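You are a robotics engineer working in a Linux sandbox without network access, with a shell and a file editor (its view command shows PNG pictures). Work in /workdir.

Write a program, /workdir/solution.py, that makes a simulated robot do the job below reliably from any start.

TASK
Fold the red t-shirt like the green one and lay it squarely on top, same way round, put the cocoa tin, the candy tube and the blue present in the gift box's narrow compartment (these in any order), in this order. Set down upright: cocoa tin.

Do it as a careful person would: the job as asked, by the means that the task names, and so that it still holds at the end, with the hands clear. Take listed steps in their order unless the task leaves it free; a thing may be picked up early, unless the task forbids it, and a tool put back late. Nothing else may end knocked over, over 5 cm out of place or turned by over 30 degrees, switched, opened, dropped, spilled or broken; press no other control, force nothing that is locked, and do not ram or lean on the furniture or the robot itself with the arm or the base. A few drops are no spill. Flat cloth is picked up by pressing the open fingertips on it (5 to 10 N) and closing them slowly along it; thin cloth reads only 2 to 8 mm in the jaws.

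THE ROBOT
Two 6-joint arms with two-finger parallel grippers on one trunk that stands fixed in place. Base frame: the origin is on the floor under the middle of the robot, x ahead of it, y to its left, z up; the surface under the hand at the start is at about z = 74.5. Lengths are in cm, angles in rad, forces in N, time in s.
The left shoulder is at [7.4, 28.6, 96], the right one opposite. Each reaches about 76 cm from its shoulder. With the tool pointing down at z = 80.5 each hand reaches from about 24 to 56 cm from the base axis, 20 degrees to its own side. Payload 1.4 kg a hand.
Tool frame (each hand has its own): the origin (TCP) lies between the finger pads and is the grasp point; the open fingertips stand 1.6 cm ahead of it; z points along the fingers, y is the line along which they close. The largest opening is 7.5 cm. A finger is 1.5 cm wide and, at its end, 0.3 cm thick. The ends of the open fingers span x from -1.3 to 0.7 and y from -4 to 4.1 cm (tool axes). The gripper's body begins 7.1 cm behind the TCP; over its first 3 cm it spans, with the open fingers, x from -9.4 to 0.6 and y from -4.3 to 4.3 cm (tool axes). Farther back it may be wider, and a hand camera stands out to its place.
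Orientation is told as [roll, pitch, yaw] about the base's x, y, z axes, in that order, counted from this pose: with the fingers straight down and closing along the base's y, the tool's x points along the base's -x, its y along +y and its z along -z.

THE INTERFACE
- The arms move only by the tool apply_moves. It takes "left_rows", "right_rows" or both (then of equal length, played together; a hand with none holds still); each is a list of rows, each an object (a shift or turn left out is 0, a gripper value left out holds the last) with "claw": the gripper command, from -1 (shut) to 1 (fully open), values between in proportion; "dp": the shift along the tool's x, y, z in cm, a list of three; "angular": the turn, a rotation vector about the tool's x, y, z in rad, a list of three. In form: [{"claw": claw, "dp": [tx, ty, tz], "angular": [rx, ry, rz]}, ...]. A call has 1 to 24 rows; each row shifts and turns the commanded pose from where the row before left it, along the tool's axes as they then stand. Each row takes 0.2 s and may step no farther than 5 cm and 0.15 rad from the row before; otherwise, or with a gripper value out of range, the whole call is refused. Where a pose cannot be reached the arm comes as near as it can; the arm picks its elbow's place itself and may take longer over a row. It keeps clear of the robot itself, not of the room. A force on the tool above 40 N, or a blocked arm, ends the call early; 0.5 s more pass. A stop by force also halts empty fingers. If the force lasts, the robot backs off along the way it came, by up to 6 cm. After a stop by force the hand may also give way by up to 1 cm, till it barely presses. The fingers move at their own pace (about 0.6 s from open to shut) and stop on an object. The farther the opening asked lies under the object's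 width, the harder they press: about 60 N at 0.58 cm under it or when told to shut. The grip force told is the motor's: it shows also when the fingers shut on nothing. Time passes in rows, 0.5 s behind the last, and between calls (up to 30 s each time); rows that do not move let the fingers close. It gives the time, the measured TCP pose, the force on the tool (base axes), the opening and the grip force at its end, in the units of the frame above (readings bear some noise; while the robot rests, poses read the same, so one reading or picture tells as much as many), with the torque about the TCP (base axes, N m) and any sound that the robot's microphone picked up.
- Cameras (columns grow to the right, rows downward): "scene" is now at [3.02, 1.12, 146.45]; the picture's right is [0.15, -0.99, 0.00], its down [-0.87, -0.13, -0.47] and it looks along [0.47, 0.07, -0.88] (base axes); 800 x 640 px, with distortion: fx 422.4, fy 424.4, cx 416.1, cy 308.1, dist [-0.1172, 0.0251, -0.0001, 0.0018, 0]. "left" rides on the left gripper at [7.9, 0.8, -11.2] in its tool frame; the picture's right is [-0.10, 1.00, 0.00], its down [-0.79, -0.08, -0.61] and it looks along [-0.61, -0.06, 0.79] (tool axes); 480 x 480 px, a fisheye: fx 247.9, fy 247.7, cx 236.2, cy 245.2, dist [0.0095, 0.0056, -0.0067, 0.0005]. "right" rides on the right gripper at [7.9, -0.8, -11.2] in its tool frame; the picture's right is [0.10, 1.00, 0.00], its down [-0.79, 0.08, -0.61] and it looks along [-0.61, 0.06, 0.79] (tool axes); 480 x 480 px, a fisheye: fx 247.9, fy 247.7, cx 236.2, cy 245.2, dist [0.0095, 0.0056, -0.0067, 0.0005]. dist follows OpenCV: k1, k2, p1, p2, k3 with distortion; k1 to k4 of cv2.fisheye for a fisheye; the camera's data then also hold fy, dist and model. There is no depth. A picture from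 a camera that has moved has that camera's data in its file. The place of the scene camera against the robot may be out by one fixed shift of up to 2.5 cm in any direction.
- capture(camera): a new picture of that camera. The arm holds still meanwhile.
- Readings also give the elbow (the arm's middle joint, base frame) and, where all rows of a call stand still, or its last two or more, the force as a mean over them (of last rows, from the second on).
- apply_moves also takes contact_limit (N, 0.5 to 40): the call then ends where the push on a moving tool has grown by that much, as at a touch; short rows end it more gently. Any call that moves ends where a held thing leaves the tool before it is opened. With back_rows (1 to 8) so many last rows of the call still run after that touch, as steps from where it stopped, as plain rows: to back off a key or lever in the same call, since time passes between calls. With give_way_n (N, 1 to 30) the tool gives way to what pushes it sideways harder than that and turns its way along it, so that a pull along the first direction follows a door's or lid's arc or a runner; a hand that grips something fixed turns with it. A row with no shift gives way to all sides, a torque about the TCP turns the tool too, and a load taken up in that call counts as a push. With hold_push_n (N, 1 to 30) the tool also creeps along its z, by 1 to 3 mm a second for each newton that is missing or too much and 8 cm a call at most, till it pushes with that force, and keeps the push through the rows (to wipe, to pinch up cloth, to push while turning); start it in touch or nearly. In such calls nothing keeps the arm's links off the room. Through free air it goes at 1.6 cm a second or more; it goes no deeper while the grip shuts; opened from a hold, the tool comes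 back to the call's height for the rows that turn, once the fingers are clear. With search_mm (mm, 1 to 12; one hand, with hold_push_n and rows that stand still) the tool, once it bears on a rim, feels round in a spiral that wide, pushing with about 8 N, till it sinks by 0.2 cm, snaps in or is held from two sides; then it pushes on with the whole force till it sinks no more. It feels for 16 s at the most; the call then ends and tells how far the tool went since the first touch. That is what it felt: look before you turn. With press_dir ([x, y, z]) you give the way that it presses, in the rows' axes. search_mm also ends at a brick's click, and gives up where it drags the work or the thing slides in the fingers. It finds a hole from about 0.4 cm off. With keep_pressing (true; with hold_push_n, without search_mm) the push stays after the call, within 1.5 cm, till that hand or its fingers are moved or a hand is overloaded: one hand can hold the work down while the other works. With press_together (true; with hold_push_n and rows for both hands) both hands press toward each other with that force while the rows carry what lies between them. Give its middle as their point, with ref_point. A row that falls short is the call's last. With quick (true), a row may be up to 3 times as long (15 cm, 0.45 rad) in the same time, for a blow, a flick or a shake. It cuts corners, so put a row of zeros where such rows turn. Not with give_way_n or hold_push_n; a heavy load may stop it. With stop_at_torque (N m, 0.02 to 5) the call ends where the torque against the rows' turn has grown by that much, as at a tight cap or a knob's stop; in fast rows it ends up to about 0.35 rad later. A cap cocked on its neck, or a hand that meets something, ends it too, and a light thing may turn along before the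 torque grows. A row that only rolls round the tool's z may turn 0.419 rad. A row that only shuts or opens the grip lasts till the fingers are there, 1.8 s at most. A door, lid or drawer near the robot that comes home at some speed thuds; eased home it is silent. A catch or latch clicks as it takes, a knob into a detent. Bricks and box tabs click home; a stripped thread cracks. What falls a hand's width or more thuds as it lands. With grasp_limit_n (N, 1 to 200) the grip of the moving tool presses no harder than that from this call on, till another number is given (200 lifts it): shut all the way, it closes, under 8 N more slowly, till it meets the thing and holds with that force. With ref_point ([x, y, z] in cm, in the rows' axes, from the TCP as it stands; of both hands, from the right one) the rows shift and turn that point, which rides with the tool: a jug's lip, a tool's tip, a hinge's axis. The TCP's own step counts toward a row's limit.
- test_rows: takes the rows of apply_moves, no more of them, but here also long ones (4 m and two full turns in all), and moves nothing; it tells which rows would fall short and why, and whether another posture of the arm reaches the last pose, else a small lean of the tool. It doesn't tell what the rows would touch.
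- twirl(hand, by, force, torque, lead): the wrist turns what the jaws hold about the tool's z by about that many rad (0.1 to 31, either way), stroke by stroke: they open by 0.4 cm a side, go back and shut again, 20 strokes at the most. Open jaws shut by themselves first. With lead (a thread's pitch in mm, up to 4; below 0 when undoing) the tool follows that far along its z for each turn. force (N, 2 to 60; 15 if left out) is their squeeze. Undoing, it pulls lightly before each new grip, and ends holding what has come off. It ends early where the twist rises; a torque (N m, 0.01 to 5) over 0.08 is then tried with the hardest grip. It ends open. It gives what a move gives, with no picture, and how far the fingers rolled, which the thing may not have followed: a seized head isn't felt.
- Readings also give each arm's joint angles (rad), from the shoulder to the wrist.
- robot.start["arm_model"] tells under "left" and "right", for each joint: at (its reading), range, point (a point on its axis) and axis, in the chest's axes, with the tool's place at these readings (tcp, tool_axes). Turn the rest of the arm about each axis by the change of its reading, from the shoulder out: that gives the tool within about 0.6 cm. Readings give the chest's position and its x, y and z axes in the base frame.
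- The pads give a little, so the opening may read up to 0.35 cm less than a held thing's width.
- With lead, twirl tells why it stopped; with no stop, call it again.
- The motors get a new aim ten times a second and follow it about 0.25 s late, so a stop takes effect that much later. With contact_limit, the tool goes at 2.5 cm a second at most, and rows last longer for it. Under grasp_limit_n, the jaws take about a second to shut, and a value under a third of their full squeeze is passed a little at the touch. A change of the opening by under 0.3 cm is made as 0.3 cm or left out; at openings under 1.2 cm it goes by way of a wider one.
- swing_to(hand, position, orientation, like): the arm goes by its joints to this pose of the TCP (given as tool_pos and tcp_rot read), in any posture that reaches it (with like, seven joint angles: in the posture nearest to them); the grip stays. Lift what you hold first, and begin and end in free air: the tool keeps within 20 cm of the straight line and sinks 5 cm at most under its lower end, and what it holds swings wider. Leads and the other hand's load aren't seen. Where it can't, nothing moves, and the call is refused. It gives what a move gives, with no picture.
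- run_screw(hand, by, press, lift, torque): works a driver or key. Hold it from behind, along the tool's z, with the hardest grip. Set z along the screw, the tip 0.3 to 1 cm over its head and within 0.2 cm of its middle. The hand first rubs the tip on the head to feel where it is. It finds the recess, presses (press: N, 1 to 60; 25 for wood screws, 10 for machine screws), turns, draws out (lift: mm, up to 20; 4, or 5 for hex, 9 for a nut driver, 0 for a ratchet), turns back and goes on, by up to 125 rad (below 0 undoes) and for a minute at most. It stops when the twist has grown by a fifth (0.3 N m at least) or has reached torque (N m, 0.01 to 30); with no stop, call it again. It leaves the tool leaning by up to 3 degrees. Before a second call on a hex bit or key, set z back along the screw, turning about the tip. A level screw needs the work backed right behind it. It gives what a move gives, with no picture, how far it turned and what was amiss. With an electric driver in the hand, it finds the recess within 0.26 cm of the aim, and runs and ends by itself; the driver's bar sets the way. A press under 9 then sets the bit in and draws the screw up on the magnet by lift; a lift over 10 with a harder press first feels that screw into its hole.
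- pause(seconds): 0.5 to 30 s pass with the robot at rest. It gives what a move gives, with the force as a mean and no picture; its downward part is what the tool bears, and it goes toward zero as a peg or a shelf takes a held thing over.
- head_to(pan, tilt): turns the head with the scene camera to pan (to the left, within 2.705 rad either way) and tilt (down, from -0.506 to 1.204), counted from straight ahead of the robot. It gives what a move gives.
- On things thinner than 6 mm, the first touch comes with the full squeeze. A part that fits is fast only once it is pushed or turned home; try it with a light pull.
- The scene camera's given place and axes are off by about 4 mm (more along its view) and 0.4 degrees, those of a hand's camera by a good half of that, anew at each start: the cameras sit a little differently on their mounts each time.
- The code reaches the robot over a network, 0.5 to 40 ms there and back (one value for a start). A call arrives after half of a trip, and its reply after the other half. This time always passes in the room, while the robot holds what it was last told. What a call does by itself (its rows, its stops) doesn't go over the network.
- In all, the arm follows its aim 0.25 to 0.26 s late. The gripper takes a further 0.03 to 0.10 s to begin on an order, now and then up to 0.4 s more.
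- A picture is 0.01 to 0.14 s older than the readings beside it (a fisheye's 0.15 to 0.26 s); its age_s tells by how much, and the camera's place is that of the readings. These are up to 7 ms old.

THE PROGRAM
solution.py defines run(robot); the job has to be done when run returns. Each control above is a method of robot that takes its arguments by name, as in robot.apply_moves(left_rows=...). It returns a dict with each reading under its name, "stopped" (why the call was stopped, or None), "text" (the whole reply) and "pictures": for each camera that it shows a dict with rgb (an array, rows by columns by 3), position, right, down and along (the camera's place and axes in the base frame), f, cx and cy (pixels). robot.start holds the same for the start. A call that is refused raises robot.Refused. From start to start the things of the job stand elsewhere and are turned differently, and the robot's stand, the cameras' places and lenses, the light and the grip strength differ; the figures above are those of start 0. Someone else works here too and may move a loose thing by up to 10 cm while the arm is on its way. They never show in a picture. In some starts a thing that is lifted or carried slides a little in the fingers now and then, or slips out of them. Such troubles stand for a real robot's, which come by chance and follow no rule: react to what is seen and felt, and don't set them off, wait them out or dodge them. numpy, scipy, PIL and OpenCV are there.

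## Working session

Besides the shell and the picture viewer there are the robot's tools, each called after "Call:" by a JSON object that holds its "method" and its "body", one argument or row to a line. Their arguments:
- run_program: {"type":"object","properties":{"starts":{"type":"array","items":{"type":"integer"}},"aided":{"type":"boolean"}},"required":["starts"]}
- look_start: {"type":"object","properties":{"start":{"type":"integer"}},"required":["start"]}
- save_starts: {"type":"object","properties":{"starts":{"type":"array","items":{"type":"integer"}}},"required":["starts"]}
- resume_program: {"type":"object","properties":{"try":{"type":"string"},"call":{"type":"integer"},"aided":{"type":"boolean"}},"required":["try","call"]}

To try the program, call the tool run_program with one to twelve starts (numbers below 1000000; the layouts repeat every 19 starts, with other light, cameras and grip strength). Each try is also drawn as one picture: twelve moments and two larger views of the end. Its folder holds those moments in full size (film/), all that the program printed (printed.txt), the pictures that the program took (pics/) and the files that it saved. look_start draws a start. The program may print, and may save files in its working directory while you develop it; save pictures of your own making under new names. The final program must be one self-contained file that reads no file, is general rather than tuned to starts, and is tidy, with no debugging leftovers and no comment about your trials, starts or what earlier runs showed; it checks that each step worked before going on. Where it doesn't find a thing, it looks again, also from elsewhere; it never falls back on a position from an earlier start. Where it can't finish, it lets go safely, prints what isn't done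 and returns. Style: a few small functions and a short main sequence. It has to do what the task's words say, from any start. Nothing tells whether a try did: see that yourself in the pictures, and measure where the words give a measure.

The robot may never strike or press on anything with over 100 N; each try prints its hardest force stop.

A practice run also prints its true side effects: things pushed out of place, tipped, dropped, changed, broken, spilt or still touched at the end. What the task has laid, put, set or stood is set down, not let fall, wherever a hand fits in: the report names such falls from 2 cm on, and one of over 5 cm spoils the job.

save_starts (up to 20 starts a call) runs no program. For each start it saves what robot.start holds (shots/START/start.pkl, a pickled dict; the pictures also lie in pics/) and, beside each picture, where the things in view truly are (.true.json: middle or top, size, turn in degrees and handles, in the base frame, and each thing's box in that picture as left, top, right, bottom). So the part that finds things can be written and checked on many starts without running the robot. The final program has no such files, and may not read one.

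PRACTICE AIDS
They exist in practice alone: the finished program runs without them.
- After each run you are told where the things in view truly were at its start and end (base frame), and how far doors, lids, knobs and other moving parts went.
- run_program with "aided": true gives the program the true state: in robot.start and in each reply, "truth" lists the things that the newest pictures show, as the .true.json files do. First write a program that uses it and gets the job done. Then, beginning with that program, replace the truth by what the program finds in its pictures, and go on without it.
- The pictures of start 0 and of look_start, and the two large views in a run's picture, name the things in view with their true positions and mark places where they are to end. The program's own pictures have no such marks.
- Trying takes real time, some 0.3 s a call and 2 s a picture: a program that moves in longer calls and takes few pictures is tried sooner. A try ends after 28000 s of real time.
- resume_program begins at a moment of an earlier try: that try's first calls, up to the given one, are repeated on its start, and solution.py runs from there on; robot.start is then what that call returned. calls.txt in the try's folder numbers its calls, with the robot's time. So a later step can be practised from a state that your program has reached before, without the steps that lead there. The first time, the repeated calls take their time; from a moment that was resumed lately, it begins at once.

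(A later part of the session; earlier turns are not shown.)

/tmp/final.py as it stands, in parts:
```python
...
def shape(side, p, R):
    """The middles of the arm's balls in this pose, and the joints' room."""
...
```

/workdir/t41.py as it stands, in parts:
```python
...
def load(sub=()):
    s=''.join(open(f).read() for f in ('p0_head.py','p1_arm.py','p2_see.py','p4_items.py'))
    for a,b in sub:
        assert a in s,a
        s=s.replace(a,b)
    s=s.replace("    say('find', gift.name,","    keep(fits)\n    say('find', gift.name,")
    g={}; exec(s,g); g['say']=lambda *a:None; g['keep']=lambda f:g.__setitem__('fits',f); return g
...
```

Call:
{"method": "run_program", "body": {
  "starts": [124,125,126,127,128,129,130,131,132,133,134,135]
}}

```text
start 124: the program ran to its end; ended at 315 s after 204 calls; force stops 0; side effects: none; picture: runs/059_start124/film.png
truly, at the start (base frame, cm): red t-shirt middle [45.0, 30.3, 74.7], its own corners (two of the hem, then the upper outer ends) [[21.3, 14.4, 74.7], [22.5, 47.7, 74.7], [57.4, 55.1, 74.8], [55.6, 4.7, 74.8]], the middle of its top edge [65.3, 29.6, 74.7], 100% lying open; cocoa tin middle [21.1, -32.1, 77.5], turned 86.0 degrees; gift box's narrow compartment top [48.3, -9.9, 74.9], turned -89.0 degrees; candy tube middle [37.9, -28.5, 78.2], turned 172.0 degrees; blue present middle [46.2, -35.1, 76.3], turned -108.0 degrees; folded green t-shirt middle [30.1, -10.2, 75.9], turned -90.0 degrees; flat gift box middle [35.0, -10.1, 76.0], turned -89.0 degrees
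truly, at the end (base frame, cm): red t-shirt middle [29.7, -9.2, 78.3], its own corners (two of the hem, then the upper outer ends) [[38.6, -5.6, 78.5], [40.0, -10.4, 77.1], [30.1, -3.7, 77.1], [30.3, -12.4, 78.0]], the middle of its top edge [40.1, -8.1, 78.5], 24% lying open; cocoa tin middle [48.2, -10.7, 77.9], turned 59.0 degrees; gift box's narrow compartment top [48.3, -9.9, 74.9], turned -89.0 degrees; candy tube middle [48.3, -4.1, 78.6], turned 170.0 degrees; blue present middle [48.3, -17.9, 76.7], turned -92.0 degrees; folded green t-shirt middle [30.1, -10.2, 75.9], turned -90.0 degrees; flat gift box middle [35.0, -10.1, 76.0], turned -89.0 degrees
Done.

start 125: the program ran to its end; ended at 347 s after 224 calls; force stops 0; side effects: none; picture: runs/059_start125/film.png
truly, at the start (base frame, cm): red t-shirt middle [47.8, 33.8, 74.7], its own corners (two of the hem, then the upper outer ends) [[23.4, 19.2, 74.7], [26.1, 52.3, 74.7], [61.3, 58.0, 74.8], [57.2, 7.8, 74.8]], the middle of its top edge [68.0, 32.2, 74.7], 100% lying open; cocoa tin middle [25.0, -34.4, 77.5], turned 103.0 degrees; gift box's narrow compartment top [56.3, -12.6, 74.9], turned -97.0 degrees; candy tube middle [32.9, -34.2, 78.2], turned -83.0 degrees; blue present middle [53.6, -36.7, 76.3], turned -22.0 degrees; folded green t-shirt middle [38.3, -10.5, 75.9], turned -97.0 degrees; flat gift box middle [43.2, -11.0, 76.0], turned -97.0 degrees
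truly, at the end (base frame, cm): red t-shirt middle [37.0, -10.1, 78.3], its own corners (two of the hem, then the upper outer ends) [[41.4, -6.6, 79.4], [45.7, -10.7, 77.7], [39.4, -5.2, 77.1], [39.4, -11.6, 77.9]], the middle of its top edge [46.7, -11.3, 77.6], 24% lying open; cocoa tin middle [55.9, -12.8, 77.9], turned 166.0 degrees; gift box's narrow compartment top [56.3, -12.6, 74.9], turned -97.0 degrees; candy tube middle [56.7, -5.8, 78.6], turned -64.0 degrees; blue present middle [55.6, -19.8, 76.7], turned -6.0 degrees; folded green t-shirt middle [38.3, -10.5, 75.9], turned -97.0 degrees; flat gift box middle [43.2, -11.0, 76.0], turned -97.0 degrees
Done.

start 126: the program ran to its end; ended at 323 s after 208 calls; force stops 0; side effects: none; picture: runs/059_start126/film.png
truly, at the start (base frame, cm): red t-shirt middle [57.6, 34.0, 74.7], its own corners (two of the hem, then the upper outer ends) [[33.2, 19.3, 74.7], [35.8, 52.5, 74.7], [71.0, 58.3, 74.8], [67.1, 8.0, 74.8]], the middle of its top edge [77.8, 32.5, 74.7], 100% lying open; cocoa tin middle [33.1, -38.5, 77.5], turned 88.0 degrees; gift box's narrow compartment top [66.2, -15.6, 74.9], turned -79.0 degrees; candy tube middle [39.5, -41.2, 78.2], turned 111.0 degrees; blue present middle [53.7, -40.6, 76.3], turned 122.0 degrees; folded green t-shirt middle [48.4, -19.1, 75.9], turned -79.0 degrees; flat gift box middle [53.2, -18.1, 76.0], turned -79.0 degrees
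truly, at the end (base frame, cm): red t-shirt middle [47.6, -18.8, 78.2], its own corners (two of the hem, then the upper outer ends) [[56.0, -11.3, 78.4], [58.5, -21.8, 77.1], [49.7, -14.9, 77.1], [51.7, -22.9, 78.0]], the middle of its top edge [58.2, -16.4, 77.2], 26% lying open; cocoa tin middle [66.1, -16.2, 77.9], turned 134.0 degrees; gift box's narrow compartment top [66.1, -15.6, 74.9], turned -79.0 degrees; candy tube middle [66.0, -9.3, 78.6], turned 144.0 degrees; blue present middle [68.5, -22.0, 76.7], turned -147.0 degrees; folded green t-shirt middle [48.3, -18.9, 75.9], turned -79.0 degrees
Done.

start 127: the program ran to its end; ended at 311 s after 205 calls; force stops 0; side effects: none; picture: runs/059_start127/film.png
truly, at the start (base frame, cm): red t-shirt middle [52.5, 29.9, 74.7], its own corners (two of the hem, then the upper outer ends) [[29.9, 12.5, 74.7], [28.8, 45.8, 74.7], [63.2, 55.5, 74.8], [64.8, 5.1, 74.8]], the middle of its top edge [72.8, 30.6, 74.7], 100% lying open; cocoa tin middle [30.6, -29.6, 77.5], turned -38.0 degrees; gift box's narrow compartment top [57.6, -7.7, 74.9], turned -91.0 degrees; candy tube middle [41.5, -25.8, 78.2], turned -18.0 degrees; blue present middle [48.4, -25.4, 76.3], turned -111.0 degrees; folded green t-shirt middle [39.5, -7.3, 75.9], turned -92.0 degrees; flat gift box middle [44.4, -7.3, 76.0], turned -91.0 degrees
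truly, at the end (base frame, cm): red t-shirt middle [39.0, -7.7, 78.2], its own corners (two of the hem, then the upper outer ends) [[48.9, -8.9, 78.2], [50.0, -7.7, 77.2], [39.6, -3.6, 77.4], [39.2, -10.0, 77.8]], the middle of its top edge [49.8, -8.9, 78.6], 24% lying open; cocoa tin middle [57.4, -8.4, 77.9], turned -1.0 degrees; gift box's narrow compartment top [57.6, -7.7, 74.9], turned -91.0 degrees; candy tube middle [57.3, -2.2, 78.6], turned -18.0 degrees; blue present middle [57.3, -15.3, 76.7], turned -95.0 degrees; folded green t-shirt middle [39.5, -7.3, 75.9], turned -92.0 degrees
Done.

start 128: the program ran to its end; ended at 335 s after 208 calls; force stops 0; side effects: none; picture: runs/059_start128/film.png
truly, at the start (base frame, cm): red t-shirt middle [54.1, 32.3, 74.7], its own corners (two of the hem, then the upper outer ends) [[30.1, 16.9, 74.7], [31.9, 50.1, 74.7], [66.9, 56.8, 74.8], [64.2, 6.4, 74.8]], the middle of its top edge [74.4, 31.2, 74.7], 100% lying open; cocoa tin middle [53.6, -35.0, 77.5], turned 94.0 degrees; gift box's narrow compartment top [68.0, -10.5, 74.9], turned -83.0 degrees; candy tube middle [29.4, -20.3, 78.2], turned 56.0 degrees; blue present middle [31.1, -31.9, 76.3], turned -124.0 degrees; folded green t-shirt middle [50.0, -12.7, 75.9], turned -84.0 degrees; flat gift box middle [54.9, -12.1, 76.0], turned -83.0 degrees
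truly, at the end (base frame, cm): red t-shirt middle [49.5, -13.5, 78.2], its own corners (two of the hem, then the upper outer ends) [[57.8, -9.7, 77.9], [59.9, -13.2, 77.6], [52.3, -7.9, 77.1], [52.4, -16.4, 77.9]], the middle of its top edge [59.7, -12.1, 77.7], 25% lying open; cocoa tin middle [67.3, -11.2, 77.9], turned 106.0 degrees; gift box's narrow compartment top [68.0, -10.5, 74.9], turned -83.0 degrees; candy tube middle [66.6, -4.0, 78.6], turned 3.0 degrees; blue present middle [70.4, -17.3, 76.7], turned -63.0 degrees
Done.

start 129: the program ran to its end; ended at 316 s after 204 calls; force stops 0; side effects: none; picture: runs/059_start129/film.png
truly, at the start (base frame, cm): red t-shirt middle [52.0, 33.0, 74.7], its own corners (two of the hem, then the upper outer ends) [[26.9, 19.5, 74.7], [31.2, 52.5, 74.7], [66.6, 56.6, 74.8], [60.1, 6.5, 74.8]], the middle of its top edge [72.1, 30.4, 74.7], 100% lying open; cocoa tin middle [50.7, -32.7, 77.5], turned -89.0 degrees; gift box's narrow compartment top [60.1, -13.5, 74.9], turned -89.0 degrees; candy tube middle [39.4, -33.3, 78.2], turned 152.0 degrees; blue present middle [30.5, -30.9, 76.3], turned 41.0 degrees; folded green t-shirt middle [42.0, -13.7, 75.9], turned -90.0 degrees; flat gift box middle [46.9, -13.6, 76.0], turned -89.0 degrees
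truly, at the end (base frame, cm): red t-shirt middle [41.3, -13.0, 78.2], its own corners (two of the hem, then the upper outer ends) [[50.2, -9.1, 77.9], [51.6, -15.3, 77.1], [43.7, -8.6, 77.1], [43.0, -15.9, 78.4]], the middle of its top edge [51.8, -13.8, 77.9], 26% lying open; cocoa tin middle [59.8, -14.5, 77.9], turned -85.0 degrees; gift box's narrow compartment top [60.1, -13.5, 74.9], turned -89.0 degrees; candy tube middle [59.2, -7.5, 78.6], turned 158.0 degrees; blue present middle [60.3, -21.1, 76.7], turned 91.0 degrees; folded green t-shirt middle [42.0, -13.7, 75.9], turned -90.0 degrees; flat gift box middle [46.9, -13.6, 76.0], turned -89.0 degrees
Done.

start 130: the program ran to its end; ended at 327 s after 203 calls; force stops 0; side effects: none; picture: runs/059_start130/film.png
truly, at the start (base frame, cm): red t-shirt middle [53.6, 21.2, 74.7], its own corners (two of the hem, then the upper outer ends) [[32.2, 2.3, 74.7], [28.9, 35.4, 74.7], [62.5, 47.4, 74.8], [67.5, -2.8, 74.8]], the middle of its top edge [73.8, 23.2, 74.7], 100% lying open; cocoa tin middle [33.8, -44.0, 77.5], turned 58.0 degrees; gift box's narrow compartment top [65.6, -24.5, 74.9], turned -104.0 degrees; candy tube middle [56.2, -45.7, 78.2], turned -141.0 degrees; blue present middle [43.4, -45.0, 76.3], turned -163.0 degrees; folded green t-shirt middle [47.9, -20.2, 75.9], turned -104.0 degrees; flat gift box middle [52.7, -21.4, 76.0], turned -104.0 degrees
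truly, at the end (base frame, cm): red t-shirt middle [46.7, -19.5, 78.3], its own corners (two of the hem, then the upper outer ends) [[54.3, -18.1, 78.4], [53.2, -27.3, 77.6], [49.3, -18.8, 77.1], [46.0, -21.5, 77.4]], the middle of its top edge [57.0, -21.7, 78.3], 27% lying open; cocoa tin middle [65.2, -25.1, 77.9], turned 71.0 degrees; gift box's narrow compartment top [65.6, -24.5, 74.9], turned -104.0 degrees; candy tube middle [66.8, -18.6, 78.6], turned -138.0 degrees; blue present middle [63.8, -31.3, 76.7], turned -101.0 degrees; folded green t-shirt middle [47.9, -20.2, 75.9], turned -104.0 degrees
Done.

start 131: the program ran to its end; ended at 300 s after 196 calls; force stops 0; side effects: none; picture: runs/059_start131/film.png
truly, at the start (base frame, cm): red t-shirt middle [55.4, 35.1, 74.7], its own corners (two of the hem, then the upper outer ends) [[33.5, 16.9, 74.7], [31.1, 50.1, 74.7], [65.1, 61.1, 74.8], [68.7, 10.8, 74.8]], the middle of its top edge [75.6, 36.6, 74.7], 100% lying open; cocoa tin middle [42.6, -30.1, 77.5], turned 56.0 degrees; gift box's narrow compartment top [59.6, -12.2, 74.9], turned -92.0 degrees; candy tube middle [54.2, -30.5, 78.2], turned -54.0 degrees; blue present middle [31.0, -30.8, 76.3], turned -25.0 degrees; folded green t-shirt middle [41.5, -11.6, 75.9], turned -92.0 degrees; flat gift box middle [46.4, -11.7, 76.0], turned -92.0 degrees
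truly, at the end (base frame, cm): red t-shirt middle [40.8, -11.5, 78.2], its own corners (two of the hem, then the upper outer ends) [[51.4, -8.6, 79.1], [50.0, -13.5, 78.1], [41.1, -7.1, 77.1], [42.1, -13.5, 77.6]], the middle of its top edge [51.1, -12.5, 79.3], 26% lying open; cocoa tin middle [59.5, -12.8, 77.9], turned 57.0 degrees; gift box's narrow compartment top [59.6, -12.2, 74.9], turned -92.0 degrees; candy tube middle [60.1, -6.3, 78.6], turned -53.0 degrees; blue present middle [59.8, -19.4, 76.7], turned -2.0 degrees; folded green t-shirt middle [41.5, -11.6, 75.9], turned -92.0 degrees
Done.

start 132: the program ran to its end; ended at 344 s after 223 calls; force stops 0; side effects: none; picture: runs/059_start132/film.png
truly, at the start (base frame, cm): red t-shirt middle [56.5, 22.1, 74.7], its own corners (two of the hem, then the upper outer ends) [[31.6, 8.2, 74.7], [35.4, 41.3, 74.7], [70.8, 45.9, 74.8], [65.1, -4.2, 74.8]], the middle of its top edge [76.7, 19.8, 74.7], 100% lying open; cocoa tin middle [42.4, -45.2, 77.5], turned -66.0 degrees; gift box's narrow compartment top [67.9, -18.0, 74.9], turned -84.0 degrees; candy tube middle [50.0, -49.2, 78.2], turned -130.0 degrees; blue present middle [54.8, -41.1, 76.3], turned -81.0 degrees; folded green t-shirt middle [49.9, -20.0, 75.9], turned -84.0 degrees; flat gift box middle [54.7, -19.4, 76.0], turned -84.0 degrees
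truly, at the end (base frame, cm): red t-shirt middle [49.4, -21.5, 78.2], its own corners (two of the hem, then the upper outer ends) [[57.4, -19.2, 77.8], [57.7, -23.6, 77.7], [51.1, -17.7, 77.1], [50.3, -24.4, 77.8]], the middle of its top edge [59.4, -20.4, 77.5], 26% lying open; cocoa tin middle [66.8, -19.0, 77.9], turned -20.0 degrees; gift box's narrow compartment top [67.8, -18.0, 74.9], turned -84.0 degrees; candy tube middle [66.7, -11.8, 78.6], turned -81.0 degrees; blue present middle [68.6, -25.8, 76.7], turned -68.0 degrees; door middle [-5.0, 83.4, 99.9], turned to 0.0 degrees (shut 0.0, open 100.0); folded green t-shirt middle [49.7, -20.0, 75.9], turned -84.0 degrees
truly, parts that move: door turns from 0 (shut) to 100 (open) degrees: 0 at the start, 0 to 0 on the way, 0 at the end
Trying again with the cocoa tin: stopped in row 7 (right hand): the held thing left the tool; the commanded pose is now the measured one
Done.

start 133: the program ran to its end; ended at 317 s after 207 calls; force stops 0; side effects: none; picture: runs/059_start133/film.png
truly, at the start (base frame, cm): red t-shirt middle [45.0, 32.1, 74.7], its own corners (two of the hem, then the upper outer ends) [[21.6, 15.8, 74.7], [22.1, 49.1, 74.7], [56.9, 57.1, 74.8], [56.1, 6.7, 74.8]], the middle of its top edge [65.3, 31.8, 74.7], 100% lying open; cocoa tin middle [37.2, -37.6, 77.5], turned -13.0 degrees; gift box's narrow compartment top [61.1, -13.6, 74.9], turned -89.0 degrees; candy tube middle [28.7, -40.2, 78.2], turned 169.0 degrees; blue present middle [52.3, -39.6, 76.3], turned -17.0 degrees; folded green t-shirt middle [42.9, -13.9, 75.9], turned -89.0 degrees; flat gift box middle [47.8, -13.8, 76.0], turned -89.0 degrees
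truly, at the end (base frame, cm): red t-shirt middle [42.1, -13.8, 78.2], its own corners (two of the hem, then the upper outer ends) [[46.8, -10.1, 79.5], [52.0, -15.1, 77.8], [44.3, -8.7, 77.1], [44.7, -16.6, 77.8]], the middle of its top edge [52.9, -14.9, 78.0], 26% lying open; cocoa tin middle [60.3, -7.5, 77.9], turned 0.0 degrees; gift box's narrow compartment top [61.1, -13.6, 74.9], turned -89.0 degrees; candy tube middle [61.3, -14.1, 78.6], turned -137.0 degrees; blue present middle [61.2, -21.0, 76.7], turned 0.0 degrees; folded green t-shirt middle [42.9, -13.9, 75.9], turned -89.0 degrees
Done.

start 134: the program ran to its end; ended at 329 s after 210 calls; force stops 0; side effects: none; picture: runs/059_start134/film.png
truly, at the start (base frame, cm): red t-shirt middle [48.6, 35.6, 74.7], its own corners (two of the hem, then the upper outer ends) [[23.9, 21.3, 74.7], [27.2, 54.5, 74.7], [62.5, 59.6, 74.8], [57.6, 9.4, 74.8]], the middle of its top edge [68.8, 33.7, 74.7], 100% lying open; cocoa tin middle [33.6, -35.4, 77.5], turned -82.0 degrees; gift box's narrow compartment top [59.4, -17.8, 74.9], turned -92.0 degrees; candy tube middle [23.4, -30.9, 78.2], turned -173.0 degrees; blue present middle [43.1, -35.5, 76.3], turned 79.0 degrees; folded green t-shirt middle [41.3, -17.3, 75.9], turned -92.0 degrees; flat gift box middle [46.2, -17.4, 76.0], turned -92.0 degrees
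truly, at the end (base frame, cm): red t-shirt middle [39.9, -17.2, 78.4], its own corners (two of the hem, then the upper outer ends) [[46.1, -11.9, 78.5], [49.0, -21.5, 78.0], [40.9, -13.6, 77.1], [43.2, -19.1, 77.5]], the middle of its top edge [48.8, -16.4, 77.2], 24% lying open; cocoa tin middle [59.2, -11.8, 77.9], turned -65.0 degrees; gift box's narrow compartment top [59.4, -17.8, 74.9], turned -92.0 degrees; candy tube middle [58.8, -19.0, 78.6], turned -134.0 degrees; blue present middle [58.9, -25.8, 76.7], turned 87.0 degrees; folded green t-shirt middle [41.3, -17.3, 75.9], turned -92.0 degrees; flat gift box middle [46.2, -17.4, 76.0], turned -92.0 degrees
Done.

start 135: the program ran to its end; ended at 329 s after 211 calls; force stops 0; side effects: none; picture: runs/059_start135/film.png
truly, at the start (base frame, cm): red t-shirt middle [47.9, 26.8, 74.7], its own corners (two of the hem, then the upper outer ends) [[25.9, 8.7, 74.7], [23.7, 42.0, 74.7], [57.7, 52.8, 74.8], [61.0, 2.4, 74.8]], the middle of its top edge [68.1, 28.1, 74.7], 100% lying open; cocoa tin middle [24.4, -34.9, 77.5], turned 16.0 degrees; gift box's narrow compartment top [62.3, -16.7, 74.9], turned -92.0 degrees; candy tube middle [46.5, -33.8, 78.2], turned -74.0 degrees; blue present middle [40.3, -40.6, 76.3], turned -173.0 degrees; folded green t-shirt middle [44.1, -16.1, 75.9], turned -93.0 degrees; flat gift box middle [49.0, -16.2, 76.0], turned -92.0 degrees
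truly, at the end (base frame, cm): red t-shirt middle [43.3, -16.2, 78.2], its own corners (two of the hem, then the upper outer ends) [[52.0, -9.1, 78.0], [53.9, -18.3, 77.1], [45.0, -12.2, 77.1], [45.4, -19.5, 77.8]], the middle of its top edge [54.1, -16.1, 78.3], 26% lying open; cocoa tin middle [61.7, -17.5, 77.9], turned 100.0 degrees; gift box's narrow compartment top [62.3, -16.7, 74.9], turned -92.0 degrees; candy tube middle [62.5, -10.6, 78.6], turned -70.0 degrees; blue present middle [62.3, -24.4, 76.7], turned 177.0 degrees; folded green t-shirt middle [44.2, -16.0, 75.9], turned -93.0 degrees
Done.
```

```bash
cd /workdir; python ext.py -v 059; python fin.py v/f.png 6 10 79 $(ls -d runs/059_* | sort -t t -k3 -n)
```

```text
 124 -11.5  11.8  -8.0   9.2  23.3  17.1  -7.6   9.0  -0.7   1.3   1.6  16.9   9.1
 125 -11.4  10.2  -8.7   9.1  21.7  17.8  -8.5   8.6  -2.8   5.8   5.5  17.7   9.2
 126 -11.2  11.4  -9.9   9.2  22.6  19.1  -9.3   8.9  -5.3   0.1  -1.8  18.9   9.3
 127 -10.8  11.8  -9.6   8.3  22.5  17.9  -9.1   7.5  -4.5  -5.9  -3.5  17.2   9.4
 128 -10.7  11.3 -10.2   8.5  22.0  18.6  -9.9   7.9  -3.1   4.9   0.3  18.6   9.0
 129 -11.5  11.1  -8.9   9.7  22.6  18.7  -8.6   9.3  -4.1  -3.5  -4.5  18.0   9.5
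 130 -11.2  10.6 -10.6  10.8  21.8  21.4 -10.3   9.9  -4.0  -7.5  -5.3  20.6   8.9
 131 -11.2  12.4  -9.9   9.2  23.5  19.1  -9.8   8.8  -0.4  -1.7  -2.0  19.1   9.2
 132 -10.8  11.7 -11.5   7.8  22.5  19.2 -11.0   7.4  -3.3   0.9   1.4  19.3   9.1
 133 -12.0  11.0 -10.0   8.9  23.0  18.9  -9.3   8.6  -6.9  -2.4  -4.4  18.2   9.2
 134 -11.2   9.5  -9.3   8.6  20.6  17.9  -9.0   8.4  -3.1   0.5   0.3  17.9   9.5
 135 -11.0  12.0  -9.8   8.7  23.0  18.4  -9.6   8.2  -1.3  -0.4   0.3  18.4   9.4
059   umin  umax  vmin  vmax   len   wid  Rmid  Lmid  Rang  Lang  rect rectw fill
     -11.2  11.2  -9.7   9.0  22.4  18.7  -9.3   8.5  -3.3  -0.6  -1.0  18.4   9.2
       0.4   0.8   0.9   0.7   0.8   1.0   0.9   0.7   1.8   3.7   3.0   1.0   0.2
```

View /workdir/v/f.png

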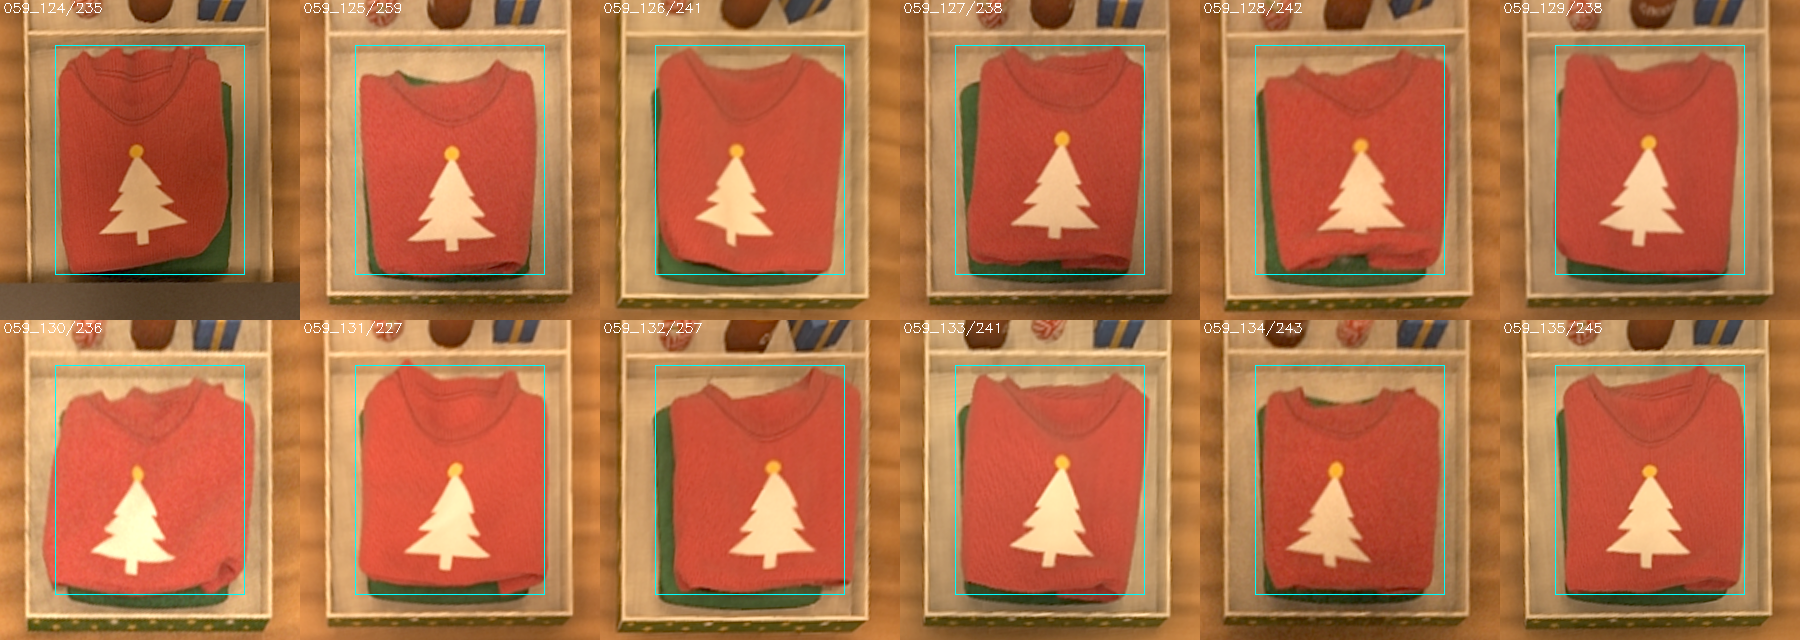

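```bash
cd /workdir && ls runs/059_start128/film; python - <<'EOF'
import cv2,glob,numpy as np
ims=[]
for n in (128,130,132):
    im=cv2.imread(f'runs/059_start{n}/film.png'); print(im.shape)
EOF
ls runs/059_start128/pics | grep png | tail -22 | tr '\n' ' '
```

```text
00_0s.png
01_12s.png
02_36s.png
03_59s.png
04_83s.png
05_98s.png
06_131s.png
07_173s.png
08_217s.png
09_243s.png
10_289s.png
11_335s.png
(1000, 1280, 3)
(1000, 1280, 3)
(1000, 1280, 3)
064_scene.png 072_scene.png 076_left.png 079_left.png 093_right.png 096_right.png 112_right.png 160_scene.png 162_scene.png 165_right.png 170_right.png 178_right.png 188_scene.png 191_right.png 194_right.png 201_right.png 215_scene.png 218_right.png 222_right.png 229_right.png 237_right.png 242_scene.png 
```

```bash
cd /workdir && python - <<'EOF'
import cv2,glob,numpy as np
rows=[]
for n in (128,130,132):
    im=cv2.imread(f'runs/059_start{n}/film.png')
    rows.append(im[-520:])
cv2.imwrite('v/a.png',np.vstack(rows))
EOF
```

```text
(no output)
```

View /workdir/v/a.png

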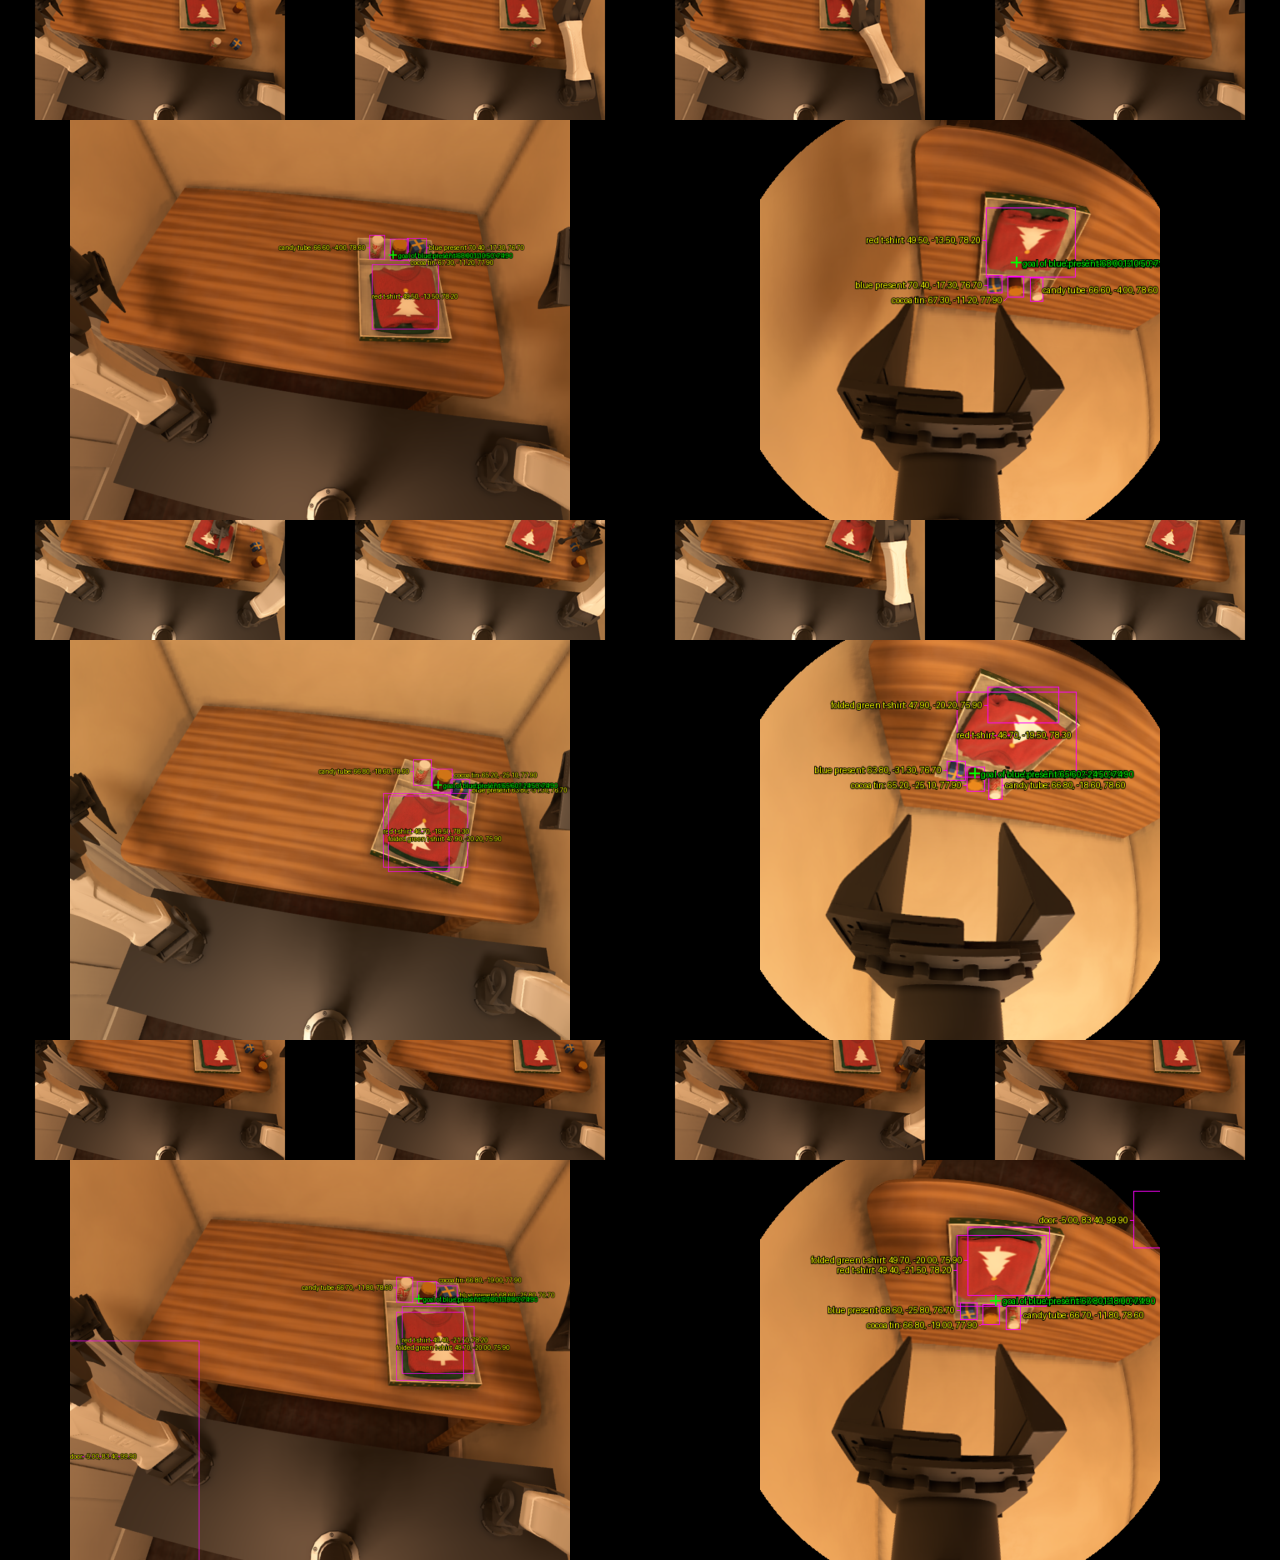

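```bash
cd /workdir && python fin.py v/f.png 3 16 79.5 runs/059_start128 runs/059_start130 runs/059_start132 && sed 's/78\.3/79.3/' ext.py > ext2.py && python ext2.py -v 059 | cut -c1-42; sed 's/78\.3/77.3/' ext.py > ext2.py && python ext2.py -v 059 | cut -c1-42 | grep -E "128|130|132"; python - <<'EOF'
import json
T={t['name']:t for t in json.load(open('/workdir/shots/18/pics/000_scene.true.json'))['things']}
print(T['folded green t-shirt'])
EOF
```

```text
 124 -11.8  11.2  -7.7   9.2  23.0  16.9  
 125 -11.8   9.6  -8.5   9.1  21.4  17.6  
 126 -11.6  10.6  -9.4   9.5  22.2  18.8  
 127 -11.2  11.1  -9.3   8.3  22.2  17.6  
 128 -11.2  10.5  -9.7   8.6  21.7  18.4  
 129 -11.9  10.3  -8.6   9.8  22.2  18.4  
 130 -11.7   9.7 -10.3  10.8  21.5  21.1 -
 131 -11.6  11.6  -9.6   9.2  23.2  18.8  
 132 -11.3  10.8 -10.9   8.1  22.2  19.0 -
 133 -12.4  10.2  -9.6   9.0  22.7  18.6  
 134 -11.6   8.8  -8.9   8.8  20.3  17.6  
 135 -11.4  11.2  -9.4   8.8  22.6  18.2  
059   umin  umax  vmin  vmax   len   wid  
     -11.6  10.5  -9.3   9.1  22.1  18.4  
       0.3   0.8   0.8   0.7   0.8   1.0  
 128 -10.2  12.2 -10.6   8.3  22.4  18.9 -
 130 -10.6  11.5 -10.9  10.8  22.1  21.7 -
 132 -10.3  12.5 -12.0   7.5  22.8  19.5 -
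{'name': 'folded green t-shirt', 'centre': [49.9, -20.0, 75.9], 'size': [18.9, 22.9, 2.1], 'yaw': -84.0, 'tilt': 0, 'foot_top_z': [74.9, 77.0], 'box': [472, 253, 595, 365]}
```

View /workdir/v/f.png

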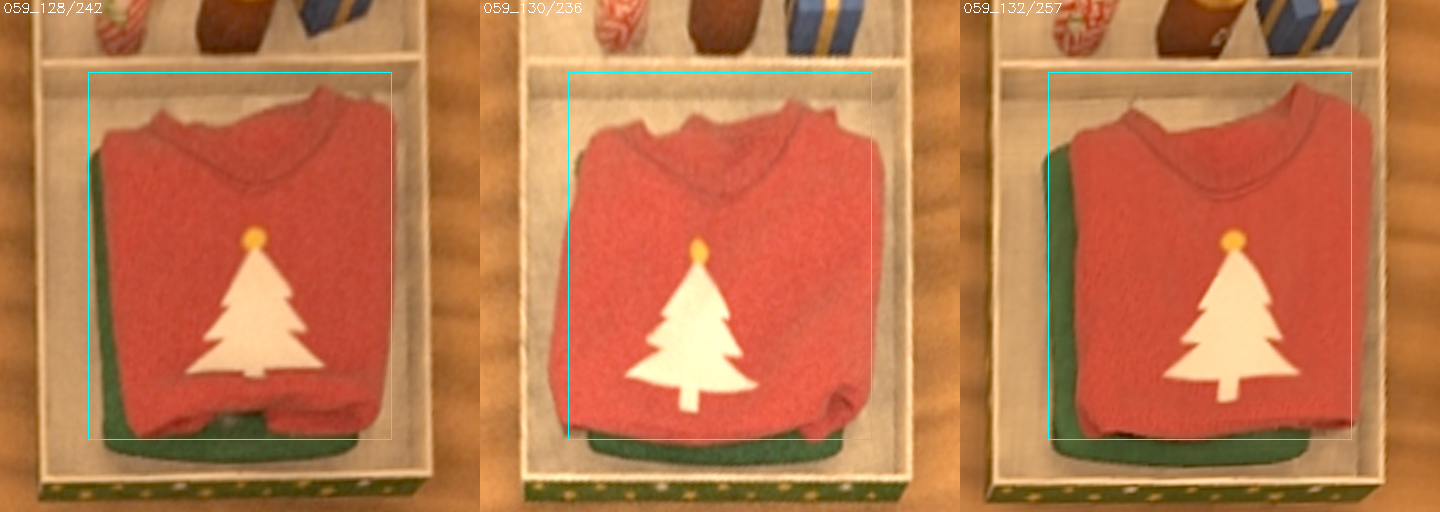

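```bash
cd /workdir; sed -n '85,135p' runs/059_start128/calls.txt | awk '{printf "%s:%s:%s ", $1,$2,substr($4,1,3)}'; python - <<'EOF'
import cv2,numpy as np
d='runs/059_start128/'
g=lambda im:np.clip(255*(im/255.)**.7*1.1,0,255).astype('uint8')
a=[cv2.imread(d+'film/'+f) for f in ('06_131s.png','07_173s.png','08_217s.png')]
print(a[0].shape)
s=a[0].shape[1]/800
ims=[cv2.resize(x[int(170*s):int(380*s),int(430*s):int(640*s)],(400,400),interpolation=cv2.INTER_CUBIC) for x in a]
ims=[cv2.resize(cv2.imread(d+'pics/112_right.png'),(400,400))]+ims
cv2.imwrite('v/a.png',g(np.hstack(ims)))
EOF
```

```text
85:131.8:app 86:133.8:app 87:138.8:app 88:140.4:pau 89:144.1:app 90:145.2:pau 91:145.2:cap 92:149.6:app 93:150.6:app 94:151.3:app 95:152.9:pau 96:154.4:app 97:155.4:app 98:157.0:app 99:160.9:app 100:162.9:app 101:166.6:app 102:167.9:app 103:168.9:app 104:172.5:app 105:173.9:app 106:174.9:app 107:178.8:app 108:180.2:app 109:181.3:app 110:183.9:app 111:185.3:app 112:186.2:app 113:188.8:app 114:190.2:app 115:191.2:app 116:193.6:app 117:194.8:app 118:195.7:app 119:198.3:app 120:199.6:app 121:200.3:app 122:202.9:app 123:204.1:app 124:205.1:app 125:207.7:app 126:209.0:app 127:210.0:app 128:212.6:app 129:213.9:app 130:216.6:app 131:217.6:pau 132:217.6:cap 133:218.9:pau 134:218.9:cap 135:226.3:app (400, 640, 3)
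```

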